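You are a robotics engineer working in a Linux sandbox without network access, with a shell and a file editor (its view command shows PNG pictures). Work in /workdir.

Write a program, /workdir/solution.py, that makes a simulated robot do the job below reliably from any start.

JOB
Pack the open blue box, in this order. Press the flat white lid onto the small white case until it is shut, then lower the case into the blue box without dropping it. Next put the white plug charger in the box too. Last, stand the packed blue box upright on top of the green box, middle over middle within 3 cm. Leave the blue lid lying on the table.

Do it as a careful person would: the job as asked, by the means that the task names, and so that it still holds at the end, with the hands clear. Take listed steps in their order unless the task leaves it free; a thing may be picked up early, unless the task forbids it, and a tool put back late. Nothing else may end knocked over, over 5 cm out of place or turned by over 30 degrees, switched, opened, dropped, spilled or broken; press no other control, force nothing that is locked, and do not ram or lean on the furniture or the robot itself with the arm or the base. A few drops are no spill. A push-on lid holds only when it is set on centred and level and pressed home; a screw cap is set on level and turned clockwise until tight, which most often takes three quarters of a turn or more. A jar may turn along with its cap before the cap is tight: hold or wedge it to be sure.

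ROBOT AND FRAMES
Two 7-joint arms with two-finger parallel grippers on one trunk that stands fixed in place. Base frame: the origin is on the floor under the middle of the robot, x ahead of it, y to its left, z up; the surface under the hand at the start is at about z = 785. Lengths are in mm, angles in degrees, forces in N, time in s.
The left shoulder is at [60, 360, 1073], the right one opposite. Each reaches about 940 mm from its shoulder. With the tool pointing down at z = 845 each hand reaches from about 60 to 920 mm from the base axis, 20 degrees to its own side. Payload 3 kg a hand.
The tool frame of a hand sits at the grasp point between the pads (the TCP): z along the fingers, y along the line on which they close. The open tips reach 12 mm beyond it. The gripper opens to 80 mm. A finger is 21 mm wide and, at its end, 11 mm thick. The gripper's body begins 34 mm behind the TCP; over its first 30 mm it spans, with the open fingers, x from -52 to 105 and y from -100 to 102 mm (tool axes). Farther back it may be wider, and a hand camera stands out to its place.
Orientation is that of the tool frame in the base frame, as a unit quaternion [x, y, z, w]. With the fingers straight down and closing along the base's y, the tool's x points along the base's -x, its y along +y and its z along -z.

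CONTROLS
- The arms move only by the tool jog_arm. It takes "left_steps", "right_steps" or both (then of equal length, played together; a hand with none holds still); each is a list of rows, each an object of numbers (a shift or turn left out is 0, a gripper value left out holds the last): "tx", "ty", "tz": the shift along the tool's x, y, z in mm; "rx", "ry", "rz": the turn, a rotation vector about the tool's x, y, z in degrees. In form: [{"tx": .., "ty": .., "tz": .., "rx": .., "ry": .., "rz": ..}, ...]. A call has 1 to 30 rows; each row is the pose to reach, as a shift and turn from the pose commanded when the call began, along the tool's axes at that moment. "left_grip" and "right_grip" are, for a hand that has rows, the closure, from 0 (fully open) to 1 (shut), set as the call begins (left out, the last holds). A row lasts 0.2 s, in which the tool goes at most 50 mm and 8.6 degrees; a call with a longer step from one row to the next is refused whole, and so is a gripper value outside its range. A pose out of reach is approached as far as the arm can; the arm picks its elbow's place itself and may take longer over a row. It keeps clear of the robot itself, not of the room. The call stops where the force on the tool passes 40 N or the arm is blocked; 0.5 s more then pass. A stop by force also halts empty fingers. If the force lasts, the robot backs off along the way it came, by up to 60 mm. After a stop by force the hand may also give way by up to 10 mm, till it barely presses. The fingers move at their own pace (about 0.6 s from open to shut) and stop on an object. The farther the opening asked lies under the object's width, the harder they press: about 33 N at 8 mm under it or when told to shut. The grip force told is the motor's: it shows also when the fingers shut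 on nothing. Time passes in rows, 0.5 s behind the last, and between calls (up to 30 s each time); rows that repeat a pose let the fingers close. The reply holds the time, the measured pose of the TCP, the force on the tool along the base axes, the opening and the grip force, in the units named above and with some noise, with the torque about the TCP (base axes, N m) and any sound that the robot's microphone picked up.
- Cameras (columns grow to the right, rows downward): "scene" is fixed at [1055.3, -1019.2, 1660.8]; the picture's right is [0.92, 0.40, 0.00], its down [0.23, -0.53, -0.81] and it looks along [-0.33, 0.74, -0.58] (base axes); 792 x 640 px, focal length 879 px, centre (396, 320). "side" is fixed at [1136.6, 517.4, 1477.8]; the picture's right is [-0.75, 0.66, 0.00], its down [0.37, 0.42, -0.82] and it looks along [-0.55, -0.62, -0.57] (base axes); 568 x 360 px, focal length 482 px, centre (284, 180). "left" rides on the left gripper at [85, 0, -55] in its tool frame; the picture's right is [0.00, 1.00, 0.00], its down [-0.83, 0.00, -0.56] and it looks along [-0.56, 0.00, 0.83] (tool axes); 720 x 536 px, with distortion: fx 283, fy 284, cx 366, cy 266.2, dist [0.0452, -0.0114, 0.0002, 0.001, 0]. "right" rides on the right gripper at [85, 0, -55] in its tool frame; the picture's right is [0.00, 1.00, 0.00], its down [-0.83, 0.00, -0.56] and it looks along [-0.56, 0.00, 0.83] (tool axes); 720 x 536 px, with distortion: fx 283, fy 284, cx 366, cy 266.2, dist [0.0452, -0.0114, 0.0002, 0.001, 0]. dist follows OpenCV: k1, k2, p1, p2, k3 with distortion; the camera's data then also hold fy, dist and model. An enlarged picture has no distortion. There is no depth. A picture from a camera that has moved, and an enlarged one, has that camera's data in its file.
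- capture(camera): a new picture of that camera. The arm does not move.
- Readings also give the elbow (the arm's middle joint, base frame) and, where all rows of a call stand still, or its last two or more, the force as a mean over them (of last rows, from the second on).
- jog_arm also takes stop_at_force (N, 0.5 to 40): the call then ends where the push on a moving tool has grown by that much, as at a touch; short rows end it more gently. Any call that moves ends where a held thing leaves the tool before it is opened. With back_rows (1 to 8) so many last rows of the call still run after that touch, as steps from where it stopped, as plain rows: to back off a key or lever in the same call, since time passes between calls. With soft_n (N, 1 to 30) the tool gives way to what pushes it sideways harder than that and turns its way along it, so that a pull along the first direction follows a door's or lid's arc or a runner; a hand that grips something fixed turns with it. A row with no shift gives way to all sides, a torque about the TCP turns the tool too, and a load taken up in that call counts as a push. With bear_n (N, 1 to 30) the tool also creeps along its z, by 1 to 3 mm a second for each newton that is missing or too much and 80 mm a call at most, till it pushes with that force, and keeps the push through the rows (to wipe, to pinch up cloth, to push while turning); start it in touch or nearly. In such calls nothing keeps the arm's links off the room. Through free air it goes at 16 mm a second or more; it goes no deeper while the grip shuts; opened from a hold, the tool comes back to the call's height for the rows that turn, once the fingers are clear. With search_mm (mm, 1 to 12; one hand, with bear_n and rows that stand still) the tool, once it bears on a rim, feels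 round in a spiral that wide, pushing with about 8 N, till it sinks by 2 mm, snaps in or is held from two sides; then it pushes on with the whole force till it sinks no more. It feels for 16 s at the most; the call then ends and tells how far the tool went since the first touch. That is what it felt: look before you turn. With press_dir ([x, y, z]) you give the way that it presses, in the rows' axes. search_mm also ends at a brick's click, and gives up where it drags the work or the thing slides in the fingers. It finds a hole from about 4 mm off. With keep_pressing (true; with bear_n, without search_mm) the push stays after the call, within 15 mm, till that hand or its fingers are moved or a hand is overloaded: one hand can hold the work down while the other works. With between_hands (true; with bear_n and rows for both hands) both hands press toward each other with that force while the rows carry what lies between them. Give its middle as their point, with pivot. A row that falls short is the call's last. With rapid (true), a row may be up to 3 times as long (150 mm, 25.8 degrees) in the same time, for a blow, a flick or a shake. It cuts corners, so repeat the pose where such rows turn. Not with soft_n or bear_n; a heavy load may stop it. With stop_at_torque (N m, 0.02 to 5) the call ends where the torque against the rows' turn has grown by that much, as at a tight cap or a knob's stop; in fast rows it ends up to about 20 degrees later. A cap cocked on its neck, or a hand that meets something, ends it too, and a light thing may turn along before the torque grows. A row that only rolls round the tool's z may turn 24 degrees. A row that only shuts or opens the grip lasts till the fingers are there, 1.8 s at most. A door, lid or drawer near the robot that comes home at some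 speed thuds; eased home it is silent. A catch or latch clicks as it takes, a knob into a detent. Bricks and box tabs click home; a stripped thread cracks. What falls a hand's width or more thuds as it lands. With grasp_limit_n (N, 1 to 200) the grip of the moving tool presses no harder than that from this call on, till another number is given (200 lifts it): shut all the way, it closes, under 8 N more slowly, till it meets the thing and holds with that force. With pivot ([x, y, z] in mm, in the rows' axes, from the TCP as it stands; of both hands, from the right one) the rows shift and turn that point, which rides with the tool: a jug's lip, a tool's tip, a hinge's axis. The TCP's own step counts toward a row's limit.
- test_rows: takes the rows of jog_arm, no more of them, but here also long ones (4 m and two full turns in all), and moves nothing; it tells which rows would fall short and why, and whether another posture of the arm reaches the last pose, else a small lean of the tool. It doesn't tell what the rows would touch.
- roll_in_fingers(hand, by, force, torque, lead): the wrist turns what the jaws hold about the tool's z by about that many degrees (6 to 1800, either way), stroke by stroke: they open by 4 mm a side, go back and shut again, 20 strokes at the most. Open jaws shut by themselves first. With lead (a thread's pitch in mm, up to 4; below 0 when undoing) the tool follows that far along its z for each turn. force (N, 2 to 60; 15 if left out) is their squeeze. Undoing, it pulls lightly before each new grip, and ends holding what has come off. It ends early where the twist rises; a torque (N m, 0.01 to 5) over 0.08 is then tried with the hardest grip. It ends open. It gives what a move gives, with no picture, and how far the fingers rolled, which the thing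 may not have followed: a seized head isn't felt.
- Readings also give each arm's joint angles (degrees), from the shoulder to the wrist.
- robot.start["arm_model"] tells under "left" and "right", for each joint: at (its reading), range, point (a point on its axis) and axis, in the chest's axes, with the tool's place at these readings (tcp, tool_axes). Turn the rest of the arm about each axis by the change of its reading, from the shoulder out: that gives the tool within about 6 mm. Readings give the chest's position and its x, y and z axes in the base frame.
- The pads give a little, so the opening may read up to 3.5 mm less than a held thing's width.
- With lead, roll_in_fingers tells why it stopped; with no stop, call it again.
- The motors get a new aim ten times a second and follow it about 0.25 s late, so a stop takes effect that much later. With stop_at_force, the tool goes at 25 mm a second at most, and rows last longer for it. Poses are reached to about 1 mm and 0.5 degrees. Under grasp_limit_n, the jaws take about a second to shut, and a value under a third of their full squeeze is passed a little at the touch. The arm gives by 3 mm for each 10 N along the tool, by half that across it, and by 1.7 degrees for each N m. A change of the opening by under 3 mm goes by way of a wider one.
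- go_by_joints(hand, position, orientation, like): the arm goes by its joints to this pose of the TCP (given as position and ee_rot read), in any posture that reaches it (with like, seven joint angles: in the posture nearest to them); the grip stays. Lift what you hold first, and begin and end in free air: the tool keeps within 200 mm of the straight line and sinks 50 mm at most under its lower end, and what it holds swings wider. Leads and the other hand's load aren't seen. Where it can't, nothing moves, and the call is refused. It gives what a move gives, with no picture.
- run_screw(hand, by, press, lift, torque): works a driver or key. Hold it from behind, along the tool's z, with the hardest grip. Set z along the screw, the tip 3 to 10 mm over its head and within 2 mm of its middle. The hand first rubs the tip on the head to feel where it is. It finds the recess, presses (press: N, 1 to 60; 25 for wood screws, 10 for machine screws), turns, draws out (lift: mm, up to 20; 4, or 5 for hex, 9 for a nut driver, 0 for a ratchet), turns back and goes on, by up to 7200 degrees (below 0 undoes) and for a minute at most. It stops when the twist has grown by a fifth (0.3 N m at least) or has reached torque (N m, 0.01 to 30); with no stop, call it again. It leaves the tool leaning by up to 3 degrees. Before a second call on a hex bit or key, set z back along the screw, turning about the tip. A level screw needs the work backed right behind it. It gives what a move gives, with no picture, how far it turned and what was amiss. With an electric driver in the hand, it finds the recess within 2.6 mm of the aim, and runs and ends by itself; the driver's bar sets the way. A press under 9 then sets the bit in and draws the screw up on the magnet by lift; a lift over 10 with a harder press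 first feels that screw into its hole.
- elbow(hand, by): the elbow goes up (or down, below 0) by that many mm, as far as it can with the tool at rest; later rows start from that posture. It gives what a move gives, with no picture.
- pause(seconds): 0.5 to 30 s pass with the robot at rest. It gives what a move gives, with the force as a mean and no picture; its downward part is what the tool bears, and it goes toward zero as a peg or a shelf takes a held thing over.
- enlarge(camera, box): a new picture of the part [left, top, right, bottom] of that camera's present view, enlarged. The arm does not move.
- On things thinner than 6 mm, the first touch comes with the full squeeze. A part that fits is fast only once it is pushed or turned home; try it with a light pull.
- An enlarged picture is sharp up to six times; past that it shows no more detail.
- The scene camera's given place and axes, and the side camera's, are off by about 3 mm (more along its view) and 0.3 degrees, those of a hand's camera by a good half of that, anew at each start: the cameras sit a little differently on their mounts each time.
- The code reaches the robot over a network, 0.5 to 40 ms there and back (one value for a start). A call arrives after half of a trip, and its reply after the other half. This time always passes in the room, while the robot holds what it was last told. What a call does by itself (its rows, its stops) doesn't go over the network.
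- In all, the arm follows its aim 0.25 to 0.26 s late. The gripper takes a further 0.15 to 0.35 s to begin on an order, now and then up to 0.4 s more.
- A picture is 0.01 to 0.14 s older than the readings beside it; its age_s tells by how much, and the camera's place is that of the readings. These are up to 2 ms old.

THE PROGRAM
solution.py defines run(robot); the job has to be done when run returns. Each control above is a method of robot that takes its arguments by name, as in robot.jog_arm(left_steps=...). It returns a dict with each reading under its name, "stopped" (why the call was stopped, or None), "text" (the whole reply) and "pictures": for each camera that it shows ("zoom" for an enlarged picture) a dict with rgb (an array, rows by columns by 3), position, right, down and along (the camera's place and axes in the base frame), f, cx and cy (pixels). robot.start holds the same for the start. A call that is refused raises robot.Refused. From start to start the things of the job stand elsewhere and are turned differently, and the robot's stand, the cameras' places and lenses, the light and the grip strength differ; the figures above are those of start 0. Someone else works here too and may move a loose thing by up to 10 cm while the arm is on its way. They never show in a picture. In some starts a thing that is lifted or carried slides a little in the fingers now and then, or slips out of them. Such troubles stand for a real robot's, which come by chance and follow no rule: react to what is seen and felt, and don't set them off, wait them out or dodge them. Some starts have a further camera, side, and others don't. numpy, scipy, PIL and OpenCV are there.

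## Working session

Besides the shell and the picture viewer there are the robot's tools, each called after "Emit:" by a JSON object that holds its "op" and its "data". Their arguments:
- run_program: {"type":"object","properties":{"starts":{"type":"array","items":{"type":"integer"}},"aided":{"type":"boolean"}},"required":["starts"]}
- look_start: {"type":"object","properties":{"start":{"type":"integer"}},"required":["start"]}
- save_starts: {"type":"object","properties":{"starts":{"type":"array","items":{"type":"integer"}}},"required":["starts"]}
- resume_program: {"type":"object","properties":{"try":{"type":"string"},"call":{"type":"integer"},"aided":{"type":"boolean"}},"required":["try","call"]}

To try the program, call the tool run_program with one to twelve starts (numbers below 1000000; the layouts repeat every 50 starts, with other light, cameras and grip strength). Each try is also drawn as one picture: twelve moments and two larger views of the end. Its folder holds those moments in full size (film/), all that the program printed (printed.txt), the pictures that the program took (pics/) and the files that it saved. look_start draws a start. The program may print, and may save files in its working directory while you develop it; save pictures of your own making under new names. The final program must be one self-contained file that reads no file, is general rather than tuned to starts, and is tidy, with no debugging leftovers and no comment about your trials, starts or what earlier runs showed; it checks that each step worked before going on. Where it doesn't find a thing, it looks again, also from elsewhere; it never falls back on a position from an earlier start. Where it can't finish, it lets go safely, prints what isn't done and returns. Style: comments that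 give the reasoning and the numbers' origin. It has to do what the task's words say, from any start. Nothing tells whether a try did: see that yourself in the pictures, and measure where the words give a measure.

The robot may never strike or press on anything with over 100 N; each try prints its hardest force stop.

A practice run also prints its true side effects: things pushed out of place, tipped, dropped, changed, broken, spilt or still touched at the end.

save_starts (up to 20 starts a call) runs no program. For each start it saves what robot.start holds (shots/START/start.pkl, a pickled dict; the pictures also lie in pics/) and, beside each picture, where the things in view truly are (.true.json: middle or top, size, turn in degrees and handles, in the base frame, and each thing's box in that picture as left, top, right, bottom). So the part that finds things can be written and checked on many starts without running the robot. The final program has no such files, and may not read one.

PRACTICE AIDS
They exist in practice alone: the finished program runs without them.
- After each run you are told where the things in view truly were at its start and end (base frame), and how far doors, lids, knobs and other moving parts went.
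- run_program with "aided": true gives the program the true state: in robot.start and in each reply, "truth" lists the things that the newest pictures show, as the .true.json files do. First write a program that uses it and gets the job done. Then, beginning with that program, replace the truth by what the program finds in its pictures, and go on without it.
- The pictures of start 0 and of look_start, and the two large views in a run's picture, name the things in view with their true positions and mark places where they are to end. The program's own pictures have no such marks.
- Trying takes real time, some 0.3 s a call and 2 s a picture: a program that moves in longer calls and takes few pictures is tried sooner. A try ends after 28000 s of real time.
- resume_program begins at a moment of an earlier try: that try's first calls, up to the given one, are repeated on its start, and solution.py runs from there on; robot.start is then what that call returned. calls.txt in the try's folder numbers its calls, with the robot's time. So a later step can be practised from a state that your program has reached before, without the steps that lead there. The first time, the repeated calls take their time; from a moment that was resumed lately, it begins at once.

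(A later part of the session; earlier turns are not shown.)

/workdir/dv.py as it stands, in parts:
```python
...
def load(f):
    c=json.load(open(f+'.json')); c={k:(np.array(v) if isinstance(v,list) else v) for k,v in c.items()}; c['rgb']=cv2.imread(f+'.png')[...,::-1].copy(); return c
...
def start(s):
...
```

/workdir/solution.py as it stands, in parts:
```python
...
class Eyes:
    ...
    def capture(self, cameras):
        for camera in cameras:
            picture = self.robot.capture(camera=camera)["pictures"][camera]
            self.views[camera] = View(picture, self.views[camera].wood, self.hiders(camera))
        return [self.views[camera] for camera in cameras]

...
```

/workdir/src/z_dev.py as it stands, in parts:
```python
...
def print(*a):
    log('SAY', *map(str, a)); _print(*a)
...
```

```bash
cd /workdir && cat src/e_plan.py src/f_look.py
```

```text
# ---------------------------------------------------------------------------- choosing moves

# tool: the tool's pose in the thing's frame.  width: of the thing.  opening: on the way down.
Grasp = namedtuple("Grasp", "cost tool width opening")
Move = namedtuple("Move", "cost name arm grasp place")        # place: the tool's pose at the release
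BASES = {"lid": "case", "shut case": "box", "charger": "box", "box": "green box"}   # what goes where
MOVABLE = ("case", "shut case", "box", "charger", "lid")
SPARE = 22.0               # the fingers come down this much wider than a thing
RELEASE = 10.0             # and let go by opening this much
MARGIN = 3.0               # of room and of reach in a plan: close looks and poses are good to 2 mm
BARRED = 500.0             # no move with this cost is planned; one under way may still be finished


@functools.cache
def foot_points(name):
    """Points on the foot of the room that a thing takes, close enough to meet the box's wall."""
    length, width, _ = KINDS[name].size
    return grid(np.linspace(-length / 2, length / 2, int(length / 7) + 2) + KINDS[name].ahead,
                np.linspace(-width / 2, width / 2, int(width / 7) + 2), [0])


def outside(points, name, pose):
    """How far each point is outside a thing, seen from above; below 0 within it."""
    kind, local = KINDS[name], (points - pose[:3, 3]) @ pose[:3, :3]
    return np.maximum(np.abs(local[..., 0] - kind.ahead) - kind.size[0] / 2,
                      np.abs(local[..., 1]) - kind.size[1] / 2)


def top_of(name, pose):
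    return pose[2, 3] + KINDS[name].size[2]


def clearance(points, things, hollow=True):
    """About how near the points come to any thing; a hollow box counts as four thin walls.

    All things stand on something, so what is clear here is clear all the way up.
    """
    least = np.inf
    for name, pose in things.items():
        level = outside(points, name, pose)
        if name == "box" and hollow:
            level = np.abs(level + BOX_WALL / 2) - BOX_WALL / 2
        least = min(least, np.maximum(level, points[:, 2] - top_of(name, pose)).min())
    return least


def contents(things):
    return [name for name in ("shut case", "charger") if name in things and "box" in things
            and outside(things[name][:3, 3], "box", things["box"]) < 0]


def without(things, *names):
    """The other things; what is in the box counts as part of it."""
    names += tuple(contents(things)) if "box" in names else ()
    return {name: pose for name, pose in things.items() if name not in names}


def shifted(things, name, pose):
    """The things after one has gone to a new pose, with whatever is in it."""
    if name not in things:
        return {**things, name: pose}
    motion = pose @ inv(things[name])
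    return {**{other: motion @ old for other, old in things.items()}, **without(things, name)}


def tightness(room, ample):
    """A cost for having little room or reach left."""
    return max(0, 20 - 20 * room / ample) + BARRED * (room < MARGIN) if room >= 0 else np.inf


def burden(arm, tool, opening, things):
    """The cost of coming down to a pose.  High above it, the hand may stay 10 mm short."""
    cost = tightness(min(arm.slack(tool), arm.slack(moved(tool, z=TABLE + 200 - tool[2, 3])) + 10), 24)
    if cost == np.inf:
        return cost
    hand, forearm = apply(tool, hand_points(round(opening))), arm.forearm(tool)
    if min(hand[:, 2].min(), forearm[:, 2].min()) < TABLE - 2:
        return np.inf
    room = clearance(hand, {name: pose for name, pose in things.items() if apart(pose, tool) < 280})
    if forearm[:, 2].min() < TABLE + 120:
        room = min(room, clearance(forearm, things, hollow=False))
    crossing = max(0, -arm.side * tool[1, 3] - 100)           # into the other arm's half
    failures = sum(apart(tool, pose) < 12 and angle(tool, pose) < 12 for pose in arm.failed)
    return cost + tightness(room, 12) + crossing / 10 + 100 * failures


def sink(lean):
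    """How far the TCP can go below the rim of the box, with the hand's belly 4 mm above it."""
    return 23.3 * np.cos(np.radians(lean)) - 31 * abs(np.sin(np.radians(lean))) - 4


@functools.cache
def grasps(name, awkward):
    """The ways to take a thing, the best first.  A leaning hand reaches further, but costs more.

    The awkward ways only serve to bring a thing nearer: the hand leans further, or also
    sideways, or stands off to one side so that the far finger draws the thing in.
    """
    length, width, height = KINDS[name].size
    found = []
    for yaw in range(0, 360, 180 if name == "charger" else 90):           # never on the pins
        across = length if yaw % 180 else width
        if name == "box":                      # astride a wall, best the middle of a long one
            wall = (across - BOX_WALL) / 2
            found += [Grasp(2 * abs(lean) + abs(along) + (wall - 58) / 2, frame(yaw=yaw)
                            @ frame((along, side * wall, height - sink(lean)), pitch=lean) @ DOWN,
                            BOX_WALL, BOX_WALL + SPARE)
                      for side, along, lean in grid((1, -1), (0, -25, 25), range(-20, 21, 10))]
            continue
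        most = 10 if name == "lid" else 30     # else the camera sees the lid against the grey floor
        styles = [(lean, 0, 0, 0) for lean in range(-most, most + 1, 10)]
        if awkward:
            styles = grid(range(-55, 56, 5), (-1, 0, 1), (-1, 0, 1), (0,) if name == "lid" else (0, 10))
        for lean, along, side, roll in styles:
            flat = (width if yaw % 180 else length - 2 * KINDS[name].ahead) / 2 - 13      # of its face
            tool = frame((along * flat, side * (34 - across / 2), 0), pitch=lean, roll=-side * roll) @ DOWN
            opening = 80 if side else min(across + SPARE, 80)
            # The fingers reach 18 mm down a thing (12 down the shut case, which is to go deep
            # into the box), but keep 2.2 mm off the table.
            tips = max(height - (12 if name == "shut case" else 18), 2.2)
            tool[2, 3] = tips - apply(tool, np.vstack(finger_points(opening)))[:, 2].min()
            if side or not roll:
                found.append(Grasp(abs(lean) + 12 * abs(along) + 25 * abs(side) + 2 * roll,
                                   frame(yaw=yaw) @ tool, across, opening))
    return sorted(found, key=lambda grasp: grasp.cost)


@functools.cache
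def touches(name):
    """The ways to hold the shut fingertips 4 mm over the middle of a flat thing's top."""
    found, tips = [], np.vstack(finger_points(0))
    for yaw, lean, roll in grid(range(0, 360, 20), range(-50, 51, 10), range(-20, 21, 10)):
        tool = frame((0, 0, 0), yaw, lean, roll) @ DOWN
        points = apply(tool, tips)
        lowest = points[points[:, 2] < points[:, 2].min() + 1].mean(axis=0)
        found.append(Grasp(abs(lean) + abs(roll), moved(tool, *((0, 0, KINDS[name].size[2] + 4.5) - lowest)), 0, 0))
    return sorted(found, key=lambda grasp: grasp.cost)


def picks(name, things, arms, ways):
    """Yields those ways that an arm can take where the thing is now, as (cost, arm, grasp)."""
    tools = things[name] @ np.array([grasp.tool for grasp in ways])
    for i, hand in np.argwhere(np.array([arm.slack(tools) for arm in arms]).T >= MARGIN):
        arm, grasp, tool = arms[hand], ways[i], tools[i]
        cost = grasp.cost + burden(arm, tool, grasp.opening, things)
        if cost < BARRED:                      # a hand that is there already is preferred
            yield cost + min(apart(arm.pose, tool), 100) / 15 + angle(arm.pose, tool) / 20, arm, grasp


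def places(name, things, grasp):
    """Where the job wants a thing: each as a cost and the tool's pose for this grasp."""
    base = things[BASES[name]]
    if name == "lid":
        goals = [(0, frame((0, 0, LID_SEAT), yaw)) for yaw in (0, 180)]
    elif name == "box":                        # squared with the green box if the wrist allows
        goals = [(25 * bool(yaw % 90), frame((0, 0, KINDS["green box"].size[2]), yaw))
                 for yaw in range(0, 360, 30)]
    elif name == "shut case":                  # lengthwise in one half of the box
        goals = [(0, frame((x, 0, BOX_FLOOR), yaw)) for x in (35, -35) for yaw in (0, 180)]
    else:                                      # level, and as deep as the hand's belly allows
        lean = np.degrees(np.arccos(min(-grasp.tool[2, 2], 1)))
        z = KINDS["box"].size[2] - sink(lean) - grasp.tool[2, 3]
        goals = [(0, frame((x, 0, z), yaw)) for x in (-40, -30, -20, 20, 30, 40) for yaw in (0, 180)]
    return [(cost, base @ goal @ grasp.tool) for cost, goal in goals]


def best_place(name, arm, grasp, start, options, things):
    """The cheapest of the options for a thing that comes from the tool pose start: (cost, pose)."""
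    best, others, twist = (np.inf, None), without(things, name), arm.wrist(start)[1]
    for cost, tool in options:
        cost += abs(arm.wrist(tool)[1] - twist) / 15
        if cost < best[0]:
            cost += burden(arm, tool, grasp.width + RELEASE, others)
        if cost < best[0]:
            goal = tool @ inv(grasp.tool)
            carriers = [BASES[name]] if name in ("lid", "box") and goal[2, 3] > TABLE + 30 else []
            cost += tightness(clearance(apply(goal, foot_points(name)), without(others, *carriers)), 12)
        if cost < best[0]:
            best = (cost, tool)
    return best


def best_move(name, things, ways, options):
    """The cheapest pair of one of the ways to pick a thing up and one of its options(grasp)."""
    best, least = None, BARRED
    for cost, arm, grasp in ways:
        if cost < least:
            more, place = best_place(name, arm, grasp, things[name] @ grasp.tool, options(grasp), things)
            if cost + more < least:
                best, least = Move(cost + more, name, arm, grasp, place), cost + more
    return best


def job_move(name, things, arms):
    """The best move that takes a thing where the job wants it, or None."""
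    return best_move(name, things, picks(name, things, arms, grasps(name, False)),
                     functools.partial(places, name, things))


def sliding_move(name, things, arms):
    """A move that draws a flat thing 50 mm nearer, where the fingers cannot get round it; or None."""
    if name not in ("lid", "charger") or any(picks(name, things, arms, grasps(name, True))):
        return None
    return best_move(name, things, picks(name, things, arms, touches(name)), lambda grasp: [
        (abs(turn) / 3, moved(things[name] @ grasp.tool, *apply(frame(yaw=turn), (-50, 0, 0))))
        for turn in range(-60, 61, 30)])


def difficulty(name, things, arms):
    """The cost of the job's move.  If there is none, each thing that is wanting counts, so that
    half a remedy shows as a gain: a grasp, a way to put the thing down, a hold on it or its base."""
    move = job_move(name, things, arms)
    if move:
        return move.cost
    upright = [(0, arm, grasp) for arm in arms for grasp in grasps(name, False) if grasp.cost < 5]
    given = [any(picks(name, things, arms, grasps(name, False))),
             best_move(name, things, upright, functools.partial(places, name, things))]
    given += [any(picks(other, things, arms, grasps(other, True)))
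              for other in (name, BASES[name]) if other in MOVABLE]
    return BARRED * (1 + sum(not need for need in given))


def free_spots(name, things, arms, views):
    """Places on bare table for a thing, as (cost, x, y): near, roomy and in reach of both arms."""
    others, radius, found = without(things, name), np.hypot(*KINDS[name].size[:2]) / 2, []
    for x, y in grid(range(340, 821, 40), range(-360, 361, 40)):
        disc = np.vstack([ring(2 * r, 2 * r, r, TABLE) for r in (radius / 3, radius)]) + (x, y, 0)
        room = clearance(disc, others)
        wood = np.max([view.at("wood", disc) for view in views], axis=0) > 0.5
        own = outside(disc, name, things[name]) < 15
        if room > 10 and (wood | own).mean() > 0.9:
            # An upright hand reaches 800 mm from its shoulder.
            beyond = sum(max(0, np.hypot(*(arm.shoulder[:2] - (x, y))) - 740) for arm in arms)
            found.append((apart(frame((x, y, 0)), things[name]) / 8 + max(0, 110 - room) / 2
                          + beyond / (8 if name == "box" else 2), x, y))
    return sorted(found)[:25]


def moves_aside(name, things, ways, spots):
    """Yields moves that set a thing down at the free spots, turned each way."""
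    for (cost, x, y), yaw in itertools.product(spots, range(0, 180, 30)):
        move = best_move(name, things, ways, lambda grasp: [
            (cost, frame((x, y, TABLE), yaw + half) @ grasp.tool) for half in (0, 180)])
        if move:
            yield move


def helping_move(name, things, arms, views):
    """A move of one of the job's own things that brings this one's move nearer, or None."""
    now = difficulty(name, things, arms)
    best, least = None, now
    for helper in MOVABLE:
        if helper not in things or helper in contents(things) or least < BARRED:
            continue
        # Of another thing, ask first whether it would help at all to have it out of the way.
        if helper not in (name, BASES[name]) and difficulty(name, without(things, helper), arms) >= now:
            continue
        ways = itertools.islice(picks(helper, things, arms, grasps(helper, True)), 40)
        ways = sorted(ways, key=lambda way: way[0])[:8]
        moves, good = moves_aside(helper, things, ways, free_spots(helper, things, arms, views)), 0
        for move in itertools.islice(moves, 60):
            cost = difficulty(name, shifted(things, helper, move.place @ inv(move.grasp.tool)), arms)
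            if move.cost + cost < least:
                best, least = move, move.cost + cost
            good += cost < now
            if good >= (10 if least < BARRED else 30):
                break
    return best


# ---------------------------------------------------------------------------- looking

class Eyes:
    """The cameras, and where they have shown the things to be."""

    def __init__(self, robot, arms):
        self.robot, self.arms = robot, {arm.hand: arm for arm in arms}
        self.things = {}                       # name: pose; for a load, where it was taken from
        self.views = {}                        # the newest whole picture of each camera
        self.mounts = {}                       # a hand's camera in its tool frame
        self.too_high = dict.fromkeys(self.arms, 0.0)         # by how much that camera sees things so
        for camera, picture in robot.start["pictures"].items():
            self.views[camera] = View(picture, None, self.hiders(camera))
            if camera in self.arms:
                self.mounts[camera] = Camera(picture).carried(inv(self.arms[camera].pose))

    def hiders(self, camera):
        return [part for hand, arm in self.arms.items() for part in arm.hiders(hand == camera)]

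    def put(self, name, pose):
        self.things = shifted(self.things, name, pose)

    def capture(self, cameras):
        for camera in cameras:
            picture = self.robot.capture(camera=camera)["pictures"][camera]
            self.views[camera] = View(picture, self.views[camera].wood, self.hiders(camera))
        return [self.views[camera] for camera in cameras]

    def zoom(self, camera, name, pose, hiders):
        """An enlarged picture of a thing, with so much round it that it may be well off the pose."""
        place = self.mounts[camera].carried(self.arms[camera].pose) if camera in self.arms else self.views[camera]
        spare = (15 + KINDS[name].size[0] / 5) * np.vstack([np.eye(3), -np.eye(3)])
        points = apply(pose, KINDS[name].outline)[:, None] + spare
        reply = self.robot.enlarge(camera=camera, box=place.box_round(points.reshape(-1, 3)))
        return View(reply["pictures"]["zoom"], self.views[camera].wood, hiders)

    def measure(self, name, arm):
        """Measures a thing from close by with a hand's camera; tells whether it is still there."""
        guess, hiders = self.things[name], self.hiders(arm.hand)
        if arm.load:
            hiders.append(cover(arm.load, arm.held()))
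        view = self.zoom(arm.hand, name, guess, hiders)
        pose, edges = standing(name, moved(guess, z=self.too_high[arm.hand]), view)
        if edges < SURE:
            return False
        if name != "box":      # its height is known better than it is seen: the error is the camera's
            self.too_high[arm.hand] = pose[2, 3] - guess[2, 3]
        pose = pins_forward(pose, view) if name == "charger" else pose
        self.put(name, moved(pose, z=guess[2, 3] - pose[2, 3]))
        return True

    def check_hold(self, arm, name):
        """Measures how a white thing sits in the hand now; tells whether it shows there."""
        guess = moved(arm.held(), z=self.too_high[arm.hand])
        play = IN_HAND @ np.kron(np.eye(2), arm.pose[:3, :3].T)
        guesses = [guess] + [nudged(guess, sign * play[way]) for way in (2, 4, 0) for sign in (1, -1)]
        pose, edges = best_refined(name, guesses, self.zoom(arm.hand, name, guess, ()), play)
        if edges > SURE:
            arm.grasp = arm.grasp._replace(tool=inv(moved(pose, z=-self.too_high[arm.hand])) @ arm.pose)
        return edges > SURE

    def in_box(self, name, arm):
        """About where a white thing lies in the box, seen from above; None if it is not in there."""
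        box = self.things["box"]
        others = [cover(other, self.things[other]) for other in contents(self.things) if other != name]
        view = self.zoom(arm.hand, "box", box, self.hiders(arm.hand) + others)
        mouth = np.zeros_like(view.open)
        view.fill(mouth, apply(box, BOX_RIM * (0.9, 0.9, 1)), 1)
        view.open *= mouth
        for pixel, pixels in sorted(view.blobs("pale"), key=lambda blob: -blob[1]):
            point = view.on_level(pixel, box[2, 3] + KINDS[name].size[2])
            # The charger's smallest face has 860 square mm, and half of it may be hidden.
            if point is not None and pixels * (view.depth(point) / view.f) ** 2 > 430:
                return frame((point[0], point[1], box[2, 3] + BOX_FLOOR), heading(box[:, 0]))
        return None

    def search(self, name, others, rivals=()):
        """Seeks a thing in the newest pictures, on the table or on another thing; tells if found."""
        views = list(self.views.values())
        found = [pose for pose in candidates(name, views) if all(
            outside(pose[:3, 3], *other) > 0 for other in others.items())]
        found = [pose for pose in found if agreement(name, pose, views) > 0.1]
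        for support in ("green box", "box lid"):
            if name in MOVABLE and support in others:
                found += [pose for pose in candidates(name, views, top_of(support, others[support]))
                          if outside(pose[:3, 3], support, others[support]) < 0
                          and agreement(name, pose, views) > 0.1]
        found = sorted(found, key=lambda pose: -agreement(name, pose, views))[:4]
        if name == "lid" and "case" in others:
            found.append(moved(others["case"], z=LID_SEAT + 2))
        for pose in found:
            pose = self.identified(name, pose, rivals) if KINDS[name].colour == "white" else pose
            if pose is not None:
                self.put(name, pose)
                return True
        return False

    def identified(self, name, guess, rivals):
        """The small white things look much alike from afar: compares them in enlarged pictures."""
        for camera in sorted(self.views, key=lambda c: -np.prod(match(name, guess, self.views[c])))[:2]:
            view = self.zoom(camera, name, guess, self.hiders(camera))
            pose, edges = standing(name, guess, view)
            if edges > SURE and match(name, pose, view)[1] > 0.5 and all(
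                    standing(rival, pose, view)[1] < edges for rival in rivals):
                pose = pins_forward(pose, view) if name == "charger" else pose
                return moved(pose, z=guess[2, 3] - pose[2, 3])
        return None

    def survey(self, names):
        """Checks that things are where they were, seeks the others; returns those not found."""
        views = list(self.views.values())
        gone = [name for name in names
                if name not in self.things or agreement(name, self.things[name], views) < 0.3]
        for name in ("box", "green box"):      # so large a thing may agree though it has been moved
            if name in names and name not in gone:
                self.put(name, fit(name, self.things[name], views))
        for name in list(gone):
            rivals = {"lid": ["charger"], "charger": ["lid"]}.get(name, [])
            if self.search(name, without(self.things, *gone), [other for other in rivals if other in gone]):
                gone.remove(name)
        return gone

    def find_bystanders(self):
        """The things that are only to be kept clear of.  The stop button leads to its grey box."""
        self.search("box lid", self.things)
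        if self.search("button", self.things):
            self.put("button box", fit("button box", self.things["button"], list(self.views.values()), True))
```

```bash
cd /workdir && cat src/z_dev.py build.sh lg.sh sm.py ed.py; ls; ls runs 2>/dev/null | tail -5
```

```text
# ---------------------------------------------------------------------------- development harness
import time as _time
np.set_printoptions(precision=1, suppress=True, linewidth=200)
cv2.setNumThreads(1)
_TRUE, _N, _LINES, _ARMS = {}, [0, 0], [], []
_JOINTS = []
_NAMES = {'lid': 'small case lid', 'case': 'small case', 'shut case': 'small case', 'charger': 'plug charger', 'box': 'blue', 'green box': 'green'}
def _note(reply):
    for t in reply.get('truth', []):
        n = t['name']
        if n == 'box': n = 'blue' if t['size'][0] < 130 else 'green'
        _TRUE[n] = t
def _fmt(a):
    if isinstance(a, np.ndarray) and a.shape == (4, 4):
        return '(%.1f %.1f %.1f y%.1f t%.0f)' % (*a[:3, 3], heading(a[:, 1]) - 90, np.degrees(np.arccos(min(1, abs(a[2, 2])))))
    if isinstance(a, (float, np.floating)): return '%.2f' % a
    return str(a)
def _true(name):
    t = _TRUE.get(_NAMES.get(name))
    if not t: return ''
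    x, y, z = t['centre']; yaw = t['yaw']
    if name == 'charger': x -= 9 * np.cos(np.radians(yaw)); y -= 9 * np.sin(np.radians(yaw))
    return 'TRUE(%.0f %.0f %.0f y%.0f t%.0f)' % (x, y, t['foot_top_z'][0], yaw + 90 * (name == 'box'), t['tilt'])
def log(*a):
    _LINES.append('%d %.0fs ' % tuple(_N) + ' '.join(map(_fmt, a)) + ' ' + (_true(a[1]) if len(a) > 1 and isinstance(a[1], str) else ''))
_print = print
def print(*a):
    log('SAY', *map(str, a)); _print(*a)
class _Spy:
    def __init__(s, robot): s.robot = robot; s.start = robot.start; s.Refused = robot.Refused; _note(robot.start)
    def __getattr__(s, k):
        def call(**kw):
            r = getattr(s.robot, k)(**kw); _N[0] += 1; _N[1] = r.get('time', _N[1]); _note(r)
            if k == 'jog_arm':
                h = 'left' if 'left_steps' in kw else 'right'
                tr = {n[-4:]: (t['centre'], t['yaw'], t['tilt']) for n, t in _TRUE.items() if n in _NAMES.values() and np.linalg.norm(np.subtract(t['centre'], r[h + '_position'])) < 110}
                _JOINTS.append(dict(n=_N[0], h=h, q=r[h + '_joint angles'], e=r[h + '_elbow'], p=r[h + '_position'], r=r[h + '_ee_rot'], s=r['stopped']))
                _LINES.append('   .%d %s %s o%.1f F%s n%d %s %s %s' % (_N[0], h[0], np.array(r[h + '_position']), r[h + '_opening'], np.array(r[h + '_contact_force']), len(kw[h + '_steps']), r.get('heard') or '', (r['stopped'] or '').replace('the force on the tool changed by as much as was asked','F').replace('the commanded pose now lies','cmd')[:200], tr))
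            return r
        return call
def _wrap(owner, name, after):
    f = owner[name] if isinstance(owner, dict) else getattr(owner, name)
    def g(*a, **k):
        r = f(*a, **k); after(r, *a, **k); return r
    if isinstance(owner, dict): owner[name] = g
    else: setattr(owner, name, g)
_G, _E = globals(), [0]
_wrap(_G, 'best_refined', lambda r, *a: _E.__setitem__(0, r[1]))
_wrap(Eyes, 'measure', lambda r, e, n, a: log('measure', n, a.hand, e.things[n], r, _E[0], e.too_high[a.hand]))
_DUMP = []
_wrap(Eyes, 'zoom', lambda r, e, c, n, p, h: _DUMP.append(dict(n=_N[0], cam=c, name=n, guess=p, hiders=h, wood=e.views[c].wood, high=e.too_high.get(c), true=_TRUE.get(_NAMES.get(n)), tool=e.arms[c].pose if c in e.arms else None, load=e.arms[c].load if c in e.arms else None)))
_ch = Eyes.check_hold
def _check_hold(e, a, n):
    g = a.held(); r = _ch(e, a, n); log('in hand', n, a.hand, a.held(), r, _E[0], (a.held() - g)[:3, 3] @ a.pose[:3, :3], angle(g, a.held())); return r
Eyes.check_hold = _check_hold
_wrap(Eyes, 'identified', lambda r, e, n, g, rv: log('identified', n, g, r, _E[0]))
_wrap(Eyes, 'survey', lambda r, e, n: log('survey', 'missing', r, [(k, round(float(agreement(k, e.things[k], list(e.views.values()))), 2)) for k in n if k in e.things]))
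_wrap(Eyes, 'in_box', lambda r, e, n, a: log('in box', n, r))
_wrap(Job, 'take', lambda r, j, m: log('closed' if r else 'replan', m.name, m.arm.hand, m.arm.pose, m.arm.opening, 'cost %.0f' % m.cost))
_wrap(Job, 'press_home', lambda r, j, a: log('press', 'lid', a.pose, r))
_wrap(Job, 'both_boxes', lambda r, j, g, c: (log('both', 'box', r, 'guess', g, agreement('box', r, [j.eyes.views[k] for k in c])), log('both', 'green box', j.things['green box'], agreement('green box', j.things['green box'], [j.eyes.views[k] for k in c]))))
_lo = Arm.lower
def _lower(a, tool, beyond=0.0, force=3.0):
    r = _lo(a, tool, beyond, force)
    if a.load and (beyond or a.pose[2, 3] < 880): log('lowered', a.load, a.pose, (a.pose - tool)[:3, 3], r)
    return r
Arm.lower = _lower
_run = run
def run(robot):
    t = _time.process_time()
    try:
        _run(_Spy(robot))
    finally:
        log('END cpu %.0f' % (_time.process_time() - t))
        import pickle; pickle.dump((_JOINTS, _DUMP), open('dump.pkl', 'wb'))
        open('log.txt', 'w').write('\n'.join(_LINES) + '\n')
#!/bin/bash
cd /workdir; cat src/[a-y]_*.py src/z_dev.py > solution.py; python3 -c "import ast;ast.parse(open('solution.py').read())"; wc -l solution.py
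#!/bin/bash
# lg.sh run start : log without the jog lines
grep -v '^   \.' /workdir/runs/$1_start$2/log.txt | cut -c1-${3:-170}
import sys,glob,re
for r in sorted(glob.glob('/workdir/runs/%s_*'%sys.argv[1])):
    try: L=open(r+'/log.txt').read().splitlines()
    except: print(r,'NO LOG'); continue
    seat=sum('lowered lid' in l and ' 86' in l.split('(')[1][8:18] for l in L if not l.startswith(' '))
    sl=[re.search(r'\[(.*?)\] (\S+)',l) for l in L if ' in hand ' in l and 'True' in l]
    mx=max([max(abs(float(x)) for x in m.group(1).split()) for m in sl]+[0]); ma=max([float(m.group(2)) for m in sl]+[0])
    ed=[float(re.search(r'True (\S+)',l).group(1)) for l in L if (' measure ' in l or ' in hand ' in l) and 'True' in l]
    heard={w for l in L if l.startswith('   .') for w in re.findall(r'thud|crack|click',l)}
    print(r.split('/')[-1],L[-1].strip(),'seatings',seat,'slide %.1f/%.1f'%(mx,ma),'minedge %.2f'%min(ed+[1]),'replans',sum(' replan ' in l for l in L),heard or '')
def sub(f,a,b,n=1):
    f='/workdir/src/'+{'A':'a_geom','B':'b_arm','C':'c_view','D':'d_find','E':'e_plan','F':'f_look','G':'g_job','Z':'z_dev'}[f]+'.py'
    s=open(f).read(); assert s.count(a)>=1,(f,a); assert n!=1 or s.count(a)==1,(f,a,s.count(a)); open(f,'w').write(s.replace(a,b))
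build.sh
dv.py
e.py
ed.py
fk.py
info.py
info2.py
ld.py
lg.sh
mm.py
mont.py
pics
pp.sh
runs
shots
sm.py
solution.py
src
src_v1
src_v2
start0
t_cal.py
t_cal2.py
t_conf.py
t_data.py
t_detect.py
t_edge.py
t_find.py
t_map.py
t_plan.py
t_slide.py
t_stats.py
xlib.py
zooms.pkl
020_start207
020_start208
020_start210
020_start213
020_start236
```

```bash
cd /workdir && grep -n '' runs/020_start206/log.txt | sed -n 1,110p | cut -c1-200
```

```text
1:1 0s identified case (808.5 -190.7 785.0 y-98.3 t0) (812.8 -194.8 785.0 y-101.8 t0) 0.91 
2:2 0s identified lid (819.0 119.4 785.0 y-270.0 t0) (819.9 117.0 785.0 y-269.8 t0) 0.50 
3:3 0s identified charger (730.6 92.5 785.0 y-255.8 t0) (730.6 90.2 785.0 y-255.0 t0) 0.98 
4:3 0s survey missing [] [('green box', 1.47), ('box', 1.49), ('case', 1.32), ('lid', 1.71), ('charger', 1.5)] 
5:   .4 l [ 379.3  481.5 1118.9] o79.7 F[-0.8 -0.1  0.2] n11   {}
6:   .5 r [ 465.1 -315.4 1157. ] o69.8 F[-0.3  0.2  0.4] n5   {}
7:   .6 r [ 814.8 -195.2  919.8] o69.8 F[-0.3  0.5  0.9] n10   {}
8:   .7 r [ 812.4 -195.5  909.7] o69.8 F[-0.2 -0.6 -0.2] n1   {}
9:8 30s measure case right (808.1 -187.2 785.0 y-101.6 t0) True 0.98 2.32 
10:   .9 r [ 808.  -188.4  889.8] o69.8 F[ 0.2  0.7 -1. ] n1   {}
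11:   .10 r [ 808.2 -187.2  850.2] o69.8 F[-0.2 -0.4  0.1] n3   {}
12:   .11 r [ 808.2 -187.2  850. ] o47.6 F[-0.4  0.1  0.9] n5   {}
13:11 35s closed case right (808.2 -187.2 850.0 y-11.5 t0) 47.60 cost 48 
14:   .12 r [ 808.6 -188.1  890.5] o47.6 F[ 0.9  0.2 -0.3] n2   {}
15:   .13 r [660.  -78.5 888.2] o47.6 F[ 0.3  1.1 -1.3] n8   {}
16:   .14 r [659.6 -79.  873.5] o47.6 F[-0.1  0.7 -0.8] n1   {}
17:14 39s lowered case (659.6 -79.0 873.5 y-0.2 t0) [-0.4  1.  -1.5] False 
18:   .15 r [659.4 -80.  850.3] o47.6 F[-0.5  0.3 -0.3] n14  stopped in row 11 (right hand): F; cmd on the row's line, as far along as the tool got {}
19:15 42s lowered case (659.4 -80.0 850.3 y-0.2 t0) [-0.6  0.   0.3] True 
20:   .16 r [659.4 -80.  850.3] o57.6 F[0.  0.6 0.6] n5   {}
21:   .17 r [660.1 -78.8 910.3] o57.6 F[ 0.3 -0.4  0.4] n2   {}
22:18 45s measure case right (658.7 -78.2 785.0 y-90.1 t0) True 0.97 1.61 
23:   .19 r [660.1 -79.  919.5] o57.6 F[0.2 0.1 1. ] n1   {}
24:   .20 r [ 381.  -481.1 1120.8] o57.6 F[ 0.2  0.2 -0.2] n12   {}
25:   .21 l [ 379.8  481.2 1118.9] o79.7 F[-0.6  0.5 -0.2] n5   {}
26:   .22 l [817.  117.7 910.6] o79.7 F[0.2 0.6 1.1] n14   {}
27:   .23 l [820.  117.6 859.8] o79.7 F[-0.2  0.  -0.7] n4   {}
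28:24 58s measure lid left (821.2 119.7 785.0 y-269.8 t0) True 1.00 -0.68 
29:   .25 l [821.  119.1 839.6] o79.7 F[-0.1 -0.4 -0.3] n1   {}
30:   .26 l [822.3 119.7 801.2] o79.7 F[ 0.1 -0.7 -0.2] n3   {}
31:   .27 l [822.3 119.7 801.2] o57.4 F[-0.1  0.  -0.1] n5   {}
32:27 63s closed lid left (822.3 119.7 801.2 y0.2 t10) 57.40 cost 25 
33:   .28 l [821.9 121.6 896.3] o57.4 F[ 0.1 -0.1 -0.2] n4   {}
34:   .29 l [672.1 -78.4 924.1] o57.4 F[-0.5  0.   0.1] n10   {}
35:30 67s measure case left (662.9 -80.4 785.0 y-90.1 t0) True 0.97 -1.26 
36:31 67s in hand lid left (671.1 -79.7 907.9 y89.7 t0) True 0.99 [ 1.1 -1.4  0.2] 0.28 
37:   .32 l [662.8 -79.9 880.9] o57.4 F[ 0.7 -0.2 -0.7] n1   {}
38:   .33 l [664.  -79.5 872.3] o57.4 F[-0.5  0.4  0.9] n13  stopped in row 5 (left hand): F; cmd on the row's line, as far along as the tool got {}
39:33 70s lowered lid (664.0 -79.5 872.3 y-0.2 t10) [ 0.1 -0.4  4.6] True 
40:   .34 l [664.8 -79.3 898.2] o57.4 F[-0.4 -0.5 -0.9] n2   {}
41:   .35 l [679.9 -78.4 924. ] o57.4 F[ 0.1  0.3 -0.1] n2   {}
42:36 72s measure case left (662.2 -81.6 785.0 y-90.3 t0) True 0.97 -1.54 
43:37 72s in hand lid left (678.6 -79.3 908.2 y89.6 t0) True 0.99 [ 0.1  0.4 -0.5] 0.17 
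44:   .38 l [663.9 -81.4 878.5] o57.4 F[0.7 0.3 0.1] n2   {}
45:   .39 l [664.3 -80.2 872.2] o57.4 F[-0.4  0.4 -0.2] n13  stopped in row 6 (left hand): F; cmd on the row's line, as far along as the tool got {}
46:39 75s lowered lid (664.3 -80.2 872.2 y-0.2 t10) [0.9 0.5 4.9] True 
47:   .40 l [664.3 -79.8 896. ] o57.4 F[-0.2 -0.2 -0.7] n1   {}
48:   .41 l [678.4 -80.3 922.8] o57.4 F[ 0.2 -0.2 -0.2] n2   {}
49:42 76s measure case left (662.7 -82.0 785.0 y-90.3 t0) True 0.97 -0.57 
50:43 76s in hand lid left (677.6 -81.5 905.9 y90.0 t0) True 0.99 [-0.1 -0.2  1.2] 0.14 
51:   .44 l [665.  -81.7 880. ] o57.4 F[ 0.1  1.1 -0.9] n1   {}
52:   .45 l [664.2 -80.5 872. ] o57.4 F[ 0.6  0.6 -0.3] n13  stopped in row 7 (left hand): F; cmd on the row's line, as far along as the tool got {}
53:45 80s lowered lid (664.2 -80.5 872.0 y-0.2 t10) [-0.4  0.3  3.6] True 
54:   .46 l [664.6 -81.  897.4] o57.4 F[ 0.6  0.3 -0.3] n2   {}
55:   .47 l [678.  -79.6 924.5] o57.4 F[ 0.3 -0.1 -0.5] n2   {}
56:48 81s measure case left (662.2 -81.4 785.0 y-90.4 t0) True 0.98 -1.82 
57:49 81s in hand lid left (677.3 -80.5 908.4 y-270.0 t0) True 0.99 [-0.4  0.3 -0.8] 0.13 
58:   .50 l [661.  -80.2 878.9] o57.4 F[ 0.5 -0.3  0.8] n2   {}
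59:   .51 l [662.2 -81.4 872. ] o57.4 F[ 0.  -0.7  0.3] n13  stopped in row 8 (left hand): F; cmd on the row's line, as far along as the tool got {}
60:51 85s lowered lid (662.2 -81.4 872.0 y-0.2 t10) [ 0.3 -0.9  4.4] True 
61:   .52 l [663.4 -80.1 897.1] o57.4 F[-0.1  0.1 -0.5] n2   {}
62:   .53 l [678.8 -78.9 922.8] o57.4 F[ 0.7 -0.5 -0.1] n2   {}
63:54 87s measure case left (662.2 -81.5 785.0 y-90.3 t0) True 0.98 -2.01 
64:55 87s in hand lid left (678.0 -79.5 907.4 y89.9 t1) True 0.98 [-0.1  0.4 -0.6] 0.07 
65:   .56 l [664.6 -80.9 879.8] o57.4 F[-0.2  0.3  0.1] n2   {}
66:   .57 l [664.4 -81.3 872.1] o57.4 F[-0.4  0.5  1. ] n13  stopped in row 5 (left hand): F; cmd on the row's line, as far along as the tool got {}
67:57 89s lowered lid (664.4 -81.3 872.1 y0.2 t10) [ 0.  -0.3  5.1] True 
68:   .58 l [663.3 -79.9 895.9] o57.4 F[ 0.   0.1 -1. ] n1   {}
69:   .59 l [677.1 -81.4 921.4] o57.4 F[0.2 0.  0.5] n2   {}
70:60 91s measure case left (662.7 -81.3 785.0 y-90.1 t0) True 0.97 -1.47 
71:61 91s in hand lid left (676.2 -82.3 906.0 y89.9 t0) True 0.99 [ 0.2 -0.3 -0.1] 0.08 
72:   .62 l [660.8 -79.8 879.5] o57.4 F[ 0.4 -0.1 -0.4] n2   {}
73:   .63 l [662.  -80.5 872.2] o57.4 F[-0.1  0.5  0.9] n13  stopped in row 6 (left hand): F; cmd on the row's line, as far along as the tool got {}
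74:63 94s lowered lid (662.0 -80.5 872.2 y0.3 t10) [-0.1 -0.1  5.3] True 
75:63 94s SAY Setback: the lid does not go onto the case 
76:   .64 l [662.  -80.5 872.2] o57.4 F[ 1.  -0.2  0.5] n5   {}
77:68 96s survey missing [] [('green box', 1.03), ('box', 1.48), ('case', 0.84), ('charger', 1.23)] 
78:   .69 l [663.7 -80.9 904.1] o57.4 F[-0.1 -0.8  0.4] n2   {}
79:   .70 l [419.5 281.9 903.5] o57.4 F[-0.9  0.   0.5] n18   {}
80:   .71 l [420.7 282.4 822.3] o57.4 F[ 0.8  0.4 -0.5] n6   {}
81:71 105s lowered lid (420.7 282.4 822.3 y60.4 t10) [ 1.   1.2 -3.1] False 
82:   .72 l [421.5 281.3 801.3] o57.4 F[-0.3 -0.7  0.8] n14  stopped in row 8 (left hand): F; cmd on the row's line, as far along as the tool got {}
83:72 108s lowered lid (421.5 281.3 801.3 y60.3 t10) [1.8 0.1 0.9] True 
84:   .73 l [421.5 281.3 801.3] o67.4 F[ 1.2 -0.2  0.5] n5   {}
85:   .74 l [420.1 283.1 861.2] o67.4 F[-0.8  0.   0.3] n2   {}
86:75 111s measure lid left (422.9 280.2 785.0 y-210.1 t0) True 1.00 -1.46 
87:   .76 l [419.4 282.4 909.2] o67.4 F[ 0.1  0.2 -0.1] n2   {}
88:   .77 l [ 379.8  481.  1120.1] o67.4 F[ 0.4 -0.3 -0.2] n14   {}
89:81 115s survey missing [] [('green box', 2.15), ('box', 1.88), ('case', 1.03), ('lid', 1.3), ('charger', 1.24)] 
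90:   .82 l [ 380.   480.9 1119.7] o62.4 F[-0.3 -0.5  0.1] n5   {}
91:   .83 l [423.4 279.6 906.4] o62.4 F[-0.6 -1.1 -0.5] n7   {}
92:   .84 l [422.9 280.  859.1] o62.4 F[ 0.1 -0.6  0.2] n4   {}
93:85 124s measure lid left (420.4 278.1 785.0 y-209.9 t0) True 1.00 -0.99 
94:   .86 l [420.9 278.7 840. ] o62.4 F[0.6 0.1 0.3] n1   {}
95:   .87 l [421.5 277.7 798.7] o62.4 F[-0.5  0.3 -0.3] n3   {}
96:   .88 l [421.4 277.7 798.7] o40.6 F[0.1 0.4 0.2] n5   {}
97:88 129s closed lid left (421.4 277.7 798.7 y-29.7 t0) 40.60 cost 18 
98:   .89 l [419.5 277.6 902.6] o40.6 F[ 0.4 -0.7  0. ] n5   {}
99:   .90 l [661.7 -96.3 920.2] o40.6 F[-0.4  0.1 -0.1] n18   {}
100:91 135s measure case left (660.3 -80.3 785.0 y-90.2 t0) True 0.93 -0.85 
101:92 135s in hand lid left (661.1 -94.0 905.2 y89.7 t1) True 0.98 [ 2.3 -0.6  0.8] 1.05 
102:   .93 l [660.1 -82.1 878. ] o40.6 F[-0.7  0.7  0. ] n1   {}
103:   .94 l [661.2 -84.2 869. ] o40.6 F[-0.1  0.1  0.3] n13  stopped in row 9 (left hand): F; cmd on the row's line, as far along as the tool got {}
104:94 139s lowered lid (661.2 -84.2 869.0 y-90.2 t1) [ 0.3 -1.3  2.5] True 
105:   .95 l [661.1 -83.8 896.3] o40.6 F[ 0.4 -0.6  0.5] n2   {}
106:   .96 l [660.4 -98.1 921.9] o40.6 F[0.3 0.6 0.3] n2   {}
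107:97 141s measure case left (660.0 -79.4 785.0 y-90.2 t0) True 0.88 -1.10 
108:98 141s in hand lid left (659.9 -95.6 906.7 y89.8 t0) True 0.97 [-0.1  0.1  0.2] 0.12 
109:   .99 l [660.6 -82.9 879.6] o40.6 F[-1.2 -0.3 -0.1] n2   {}
110:   .100 l [660.3 -81.7 865.8] o40.6 F[-0.6 -0.7  0.4] n13  stopped in row 13 (left hand): F; cmd on the row's line, as far along as the tool got {}
```

```bash
cd /workdir && for r in runs/018_* runs/019_* runs/020_*; do echo $r $(grep -v '^   \.' $r/log.txt | grep -E 'closed lid' | awk '{print $9}' | tr '\n' ' ') :: $(grep -v '^   \.' $r/log.txt | grep 'lowered lid' | sed -E 's/.*\[(.*)\].*/[\1]/' | tr -s ' ' | tr '\n' ' '); done
```

```text
runs/018_start0 y0.2 y-29.7 :: [ 1. 0. -1.2] [-0.2 -0.8 -1.4] [ 2.3 -0.9 3.4] [ 0.1 -0.9 0.9]
runs/018_start11 y89.5 :: [ 0.4 0.5 -1.1]
runs/018_start14 y-180.1 y-179.8 :: [-0.5 -0.6 -0. ] [ 0.2 -0.8 -1.4] [ 0.3 0.1 -0.7]
runs/018_start3 y-179.9 y-180.3 :: [-0.1 0.3 0.2] [-0.7 0.1 0. ] [-0.1 -0.5 -0.6]
runs/018_start61 y90.0 y22.8 :: [0.1 0.1 0.6] [ 0.4 -0.9 0.3] [1.4 0. 2.9] [ 0.8 -0.8 -1.4]
runs/018_start9 y0.1 y0.2 :: [ 0. -1.7 0.8] [ 1. -1.5 -0.3] [ 0.4 -0.2 -0.9]
runs/019_start105 y-0.3 :: [-0.5 0. -0.4]
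runs/019_start107 y0.0 :: [ 0.2 -0.6 0.1]
runs/019_start112 y0.0 :: [ 1. -1.4 -0.8]
runs/019_start119 y0.5 :: [-0.9 -0.8 3.6] [-0.7 0.7 -0.2]
runs/019_start130 y0.6 y-0.5 :: [-0.1 0.2 -0.9] [ 1.5 -0.1 1.1] [-0.2 -0.4 3.9] [0.6 0.7 0.5]
runs/019_start131 y-0.2 :: [0.5 0.2 0.4]
runs/019_start132 y0.1 :: [0.2 0.5 0.1]
runs/019_start133 y89.7 :: [-0.1 0.4 -0.9]
runs/019_start135 y0.0 :: [-0.1 0.2 0.8]
runs/019_start136 y-0.0 :: [ 0.4 -0.6 -0.1]
runs/019_start138 y0.2 :: [ 0.1 -0.7 0.9]
runs/019_start139 y0.1 :: [ 0.2 -1.2 0.4]
runs/020_start200 y-0.2 y0.3 :: [-0.5 0.3 -0.4] [-0.1 -0.4 -1.2] [-0.2 0.5 -0.2]
runs/020_start201 y0.3 y1.8 :: [1.2 1.6 0.7] [-0.1 -1.2 -0.6] [ 0.4 0.7 -0.5]
runs/020_start202 y-179.6 y-150.0 :: [ 0.9 0. -0.6] [-0.3 -0.2 -1.1] [-0.4 -0.4 0.4]
runs/020_start203 y-179.8 y-90.0 :: [-0.4 -0.3 -0.5] [ 0.2 -0.5 -0.6] [-0.3 0.2 -0.6]
runs/020_start204 y0.1 :: [0.2 0. 4.5] [ 0.2 0.8 -0.2]
runs/020_start205 y0.3 :: [ 0.3 -0.7 -0.5]
runs/020_start206 y0.2 y-29.7 :: [ 0.1 -0.4 4.6] [0.9 0.5 4.9] [-0.4 0.3 3.6] [ 0.3 -0.9 4.4] [ 0. -0.3 5.1] [-0.1 -0.1 5.3] [ 1. 1.2 -3.1] [1.8 0.1 0.9] [ 0.3 -1.3 2.5] [-0.2 0.2 -0.9]
runs/020_start207 y0.0 :: [ 0.3 -0.2 4. ] [-0.2 -1. -0.5]
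runs/020_start208 y-269.8 :: [ 0.9 0.4 -1.4]
runs/020_start210 y0.0 :: [-0.9 0.1 -0.2]
runs/020_start213 y-0.2 :: [-0.1 -1.4 4.6] [0.1 1.3 1.1]
runs/020_start236 y-0.2 :: [ 0.6 -0.2 -0.1]
```

```bash
cd /workdir && python3 -c "
import json,glob
f=sorted(glob.glob('shots/6/pics/*.true.json')+glob.glob('shots/6/*.true.json'))[0]
d=json.load(open(f)); print(f); 
for t in (d if isinstance(d,list) else d.get('things',d)): print(t)
" | cut -c1-300; grep -n 'lowered lid' -B1 runs/019_start130/log.txt runs/019_start119/log.txt runs/018_start0/log.txt runs/018_start61/log.txt | cut -c1-420; cat runs/020_start206/calls.txt | sed -n 28,36p | cut -c1-200
```

```text
shots/6/pics/000_left.true.json
{'name': 'small case', 'centre': [809.0, -190.0, 820.0], 'size': [48.0, 34.0, 71.0], 'yaw': -102.0, 'tilt': 0, 'foot_top_z': [785.0, 856.0], 'box': [85, 223, 158, 270]}
{'name': 'box', 'centre': [534.0, -309.0, 833.0], 'size': [122.0, 152.0, 97.0], 'yaw': 100.0, 'tilt': 0, 'foot_top_z': [785.0, 882.0], 'box': [-2, 43, 16, 75]}
{'name': 'plug charger', 'centre': [728.0, 103.0, 797.0], 'size': [62.0, 36.0, 24.0], 'yaw': 105.0, 'tilt': 0, 'foot_top_z': [785.0, 809.0], 'box': [295, 173, 344, 208]}
{'name': 'box', 'centre': [445.0, 44.0, 824.0], 'size': [165.0, 160.0, 79.0], 'yaw': 99.0, 'tilt': 0, 'foot_top_z': [785.0, 864.0], 'box': [155, -10, 231, 1]}
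{'name': 'stop button', 'centre': [794.0, 358.0, 884.0], 'handles': [[794.0, 358.0, 890.0]], 'moves': 'slides', 'axis': [0.0, 0.0, -1.0], 'now': 0.0, 'shut_open': [0.0, 6.0], 'box': [497, 247, 533, 278]}
{'name': 'curled paper', 'centre': [580.0, -489.0, 803.0], 'corners': [[488.0, -506.0, 785.0], [568.0, -581.0, 785.0], [660.0, -484.0, 785.0], [580.0, -409.0, 785.0]], 'top_z': 825.0}
{'name': 'small case lid', 'centre': [820.0, 121.0, 790.0], 'size': [58.0, 41.0, 10.0], 'yaw': 90.0, 'tilt': 0, 'foot_top_z': [785.0, 794.0], 'box': [319, 231, 355, 254]}
{'name': 'stop button box', 'centre': [827.0, 372.0, 827.0], 'size': [138.0, 84.0, 84.0], 'yaw': 24.0, 'tilt': 0, 'foot_top_z': [785.0, 869.0], 'box': [456, 200, 542, 298]}
{'name': 'box lid', 'centre': [320.0, -429.0, 798.0], 'size': [122.0, 152.0, 26.0], 'yaw': 90.0, 'tilt': 0, 'foot_top_z': [785.0, 811.0]}
runs/019_start130/log.txt-16-   .14 l [699.9   0.2 826.6] o57.3 F[-0.5  0.1  0.2] n2   {' lid': ([696.0, 0.0, 813.0], 89.0, 0)}
runs/019_start130/log.txt:17:14 48s lowered lid (699.9 0.2 826.6 y-0.4 t25) [-0.1  0.2 -0.9] False TRUE(696 0 808 y89 t0)
runs/019_start130/log.txt-18-   .15 l [701.5  -0.1 803.6] o57.3 F[-0.2  0.2  0.7] n14  stopped in row 10 (left hand): F; cmd on the row's line, as far along as the tool got {' lid': ([698.0, 0.0, 790.0], 90.0, 0)}
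runs/019_start130/log.txt:19:15 51s lowered lid (701.5 -0.1 803.6 y0.1 t25) [ 1.5 -0.1  1.1] True TRUE(698 0 785 y90 t0)
--
runs/019_start130/log.txt-38-   .33 r [ 771.6 -327.8  868.9] o57.2 F[ 1.1 -0.3  0.1] n13  stopped in row 7 (right hand): F; cmd on the row's line, as far along as the tool got {'case': ([772.0, -326.0, 821.0], -34.0, 0), ' lid': ([772.0, -327.0, 861.0], 146.0, 1)}
runs/019_start130/log.txt:39:33 80s lowered lid (771.6 -327.8 868.9 y55.5 t1) [-0.2 -0.4  3.9] True TRUE(772 -327 856 y146 t1)
--
runs/019_start130/log.txt-45-   .39 r [ 772.2 -325.7  864.6] o57.2 F[-1.   0.3 -0.1] n13  stopped in row 11 (right hand): F; cmd on the row's line, as far along as the tool got {'case': ([772.0, -326.0, 821.0], -34.0, 0), ' lid': ([773.0, -325.0, 857.0], 146.0, 0)}
runs/019_start130/log.txt:46:39 86s lowered lid (772.2 -325.7 864.6 y55.5 t1) [0.6 0.7 0.5] True TRUE(773 -325 852 y146 t0)
--
runs/019_start119/log.txt-20-   .18 l [715.1 107.6 868.2] o57.3 F[-0.3  0.9 -0.7] n13  stopped in row 6 (left hand): F; cmd on the row's line, as far along as the tool got {'case': ([716.0, 110.0, 821.0], -151.0, 0), ' lid': ([716.0, 107.0, 861.0], -151.0, 0)}
runs/019_start119/log.txt:21:18 50s lowered lid (715.1 107.6 868.2 y-60.4 t0) [-0.9 -0.8  3.6] True TRUE(716 107 856 y-151 t0)
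--
runs/019_start119/log.txt-27-   .24 l [714.3 111.2 863.8] o57.3 F[ 0.6 -0.6  1.1] n13  stopped in row 12 (left hand): F; cmd on the row's line, as far along as the tool got {'case': ([715.0, 110.0, 820.0], -151.0, 0), ' lid': ([715.0, 111.0, 856.0], -151.0, 0)}
runs/019_start119/log.txt:28:24 56s lowered lid (714.3 111.2 863.8 y-60.4 t0) [-0.7  0.7 -0.2] True TRUE(715 111 852 y-151 t0)
--
runs/018_start0/log.txt-38-   .33 l [ 461.  -120.   825.9] o57.6 F[ 0.3  0.6 -0.2] n5   {' lid': ([465.0, -122.0, 815.0], 60.0, 1)}
runs/018_start0/log.txt:39:33 85s lowered lid (461.0 -120.0 825.9 y-30.0 t20) [ 1.   0.  -1.2] False TRUE(465 -122 810 y60 t1)
runs/018_start0/log.txt-40-   .34 l [ 459.8 -120.8  800.7] o57.6 F[ 0.8  0.8 -0.2] n14  stopped in row 10 (left hand): F; cmd on the row's line, as far along as the tool got {' lid': ([464.0, -123.0, 790.0], 60.0, 0)}
runs/018_start0/log.txt:41:34 88s lowered lid (459.8 -120.8 800.7 y-30.0 t20) [-0.2 -0.8 -1.4] True TRUE(464 -123 785 y60 t0)
--
runs/018_start0/log.txt-60-   .52 l [703.9   1.6 867.8] o57.6 F[-0.2  0.4  0.6] n13  stopped in row 6 (left hand): F; cmd on the row's line, as far along as the tool got {'case': ([704.0, 2.0, 821.0], -120.0, 0), ' lid': ([705.0, 1.0, 861.0], 61.0, 1)}
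runs/018_start0/log.txt:61:52 111s lowered lid (703.9 1.6 867.8 y-29.1 t1) [ 2.3 -0.9  3.4] True TRUE(705 1 856 y61 t1)
--
runs/018_start0/log.txt-67-   .58 l [701.8   1.5 864.1] o57.6 F[-0.1  1.2  0.4] n13  stopped in row 11 (left hand): F; cmd on the row's line, as far along as the tool got {'case': ([703.0, 1.0, 821.0], -119.0, 0), ' lid': ([703.0, 1.0, 857.0], 61.0, 1)}
runs/018_start0/log.txt:68:58 116s lowered lid (701.8 1.5 864.1 y-29.1 t1) [ 0.1 -0.9  0.9] True TRUE(703 1 852 y61 t1)
--
runs/018_start61/log.txt-16-   .14 l [639.5  83.8 828.1] o39.6 F[-0.3 -0.2 -0.3] n4   {' lid': ([657.0, 92.0, 815.0], 23.0, 0)}
runs/018_start61/log.txt:17:14 52s lowered lid (639.5 83.8 828.1 y29.8 t25) [0.1 0.1 0.6] False TRUE(657 92 810 y23 t0)
runs/018_start61/log.txt-18-   .15 l [639.8  82.8 802.8] o39.6 F[ 0.1 -0.8  0.2] n14  stopped in row 10 (left hand): F; cmd on the row's line, as far along as the tool got {' lid': ([657.0, 91.0, 790.0], 23.0, 0)}
runs/018_start61/log.txt:19:15 55s lowered lid (639.8 82.8 802.8 y29.8 t25) [ 0.4 -0.9  0.3] True TRUE(657 91 785 y23 t0)
--
runs/018_start61/log.txt-37-   .32 l [725.  339.  869.8] o40.6 F[-0.1 -0.7  1.2] n13  stopped in row 9 (left hand): F; cmd on the row's line, as far along as the tool got {'case': ([726.0, 344.0, 821.0], 65.0, 0), ' lid': ([726.0, 342.0, 861.0], 65.0, 1)}
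runs/018_start61/log.txt:38:32 77s lowered lid (725.0 339.0 869.8 y64.5 t1) [1.4 0.  2.9] True TRUE(726 342 856 y65 t1)
--
runs/018_start61/log.txt-44-   .38 l [724.6 339.  865.3] o40.6 F[ 0.4 -0.8 -0.2] n13  stopped in row 12 (left hand): F; cmd on the row's line, as far along as the tool got {'case': ([726.0, 342.0, 820.0], 65.0, 0), ' lid': ([726.0, 342.0, 857.0], 65.0, 1)}
runs/018_start61/log.txt:45:38 83s lowered lid (724.6 339.0 865.3 y64.9 t0) [ 0.8 -0.8 -1.4] True TRUE(726 342 851 y65 t1)
28 64.5 s jog_arm
29 67.0 s jog_arm
30 67.0 s enlarge
31 67.2 s enlarge
32 68.2 s jog_arm
33 69.8 s jog_arm
34 70.7 s jog_arm
35 71.7 s jog_arm
36 71.7 s enlarge
```

```bash
cd /workdir && cat > exp_search.py <<'E'
import numpy as np
def show(r):
    print(r.get('time'), r['left_position'], r['left_contact_force'], r.get('heard'), r['stopped'] if 'stopped' in r else None)
    for t in r.get('truth', []):
        if 'case' in t['name']: print('   ', t['name'], t['centre'], t['yaw'], t['tilt'])
def run(robot):
    show(robot.start)
    r = robot.capture(camera='left'); show(r)
    r = robot.enlarge(camera='scene', box=[380, 200, 512, 306])
    from scipy.spatial.transform import Rotation
    R = Rotation.from_quat(r['left_ee_rot']).as_matrix() if 'left_ee_rot' in r else Rotation.from_quat(robot.start['left_ee_rot']).as_matrix()
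    r = robot.jog_arm(left_steps=[{}]*2, bear_n=8, search_mm=4, press_dir=list(-R[2]))
    show(r); print(r['text'][:900])
    r = robot.capture(camera='left'); show(r)
E
cp exp_search.py solution.py
```

```text
(no output)
```

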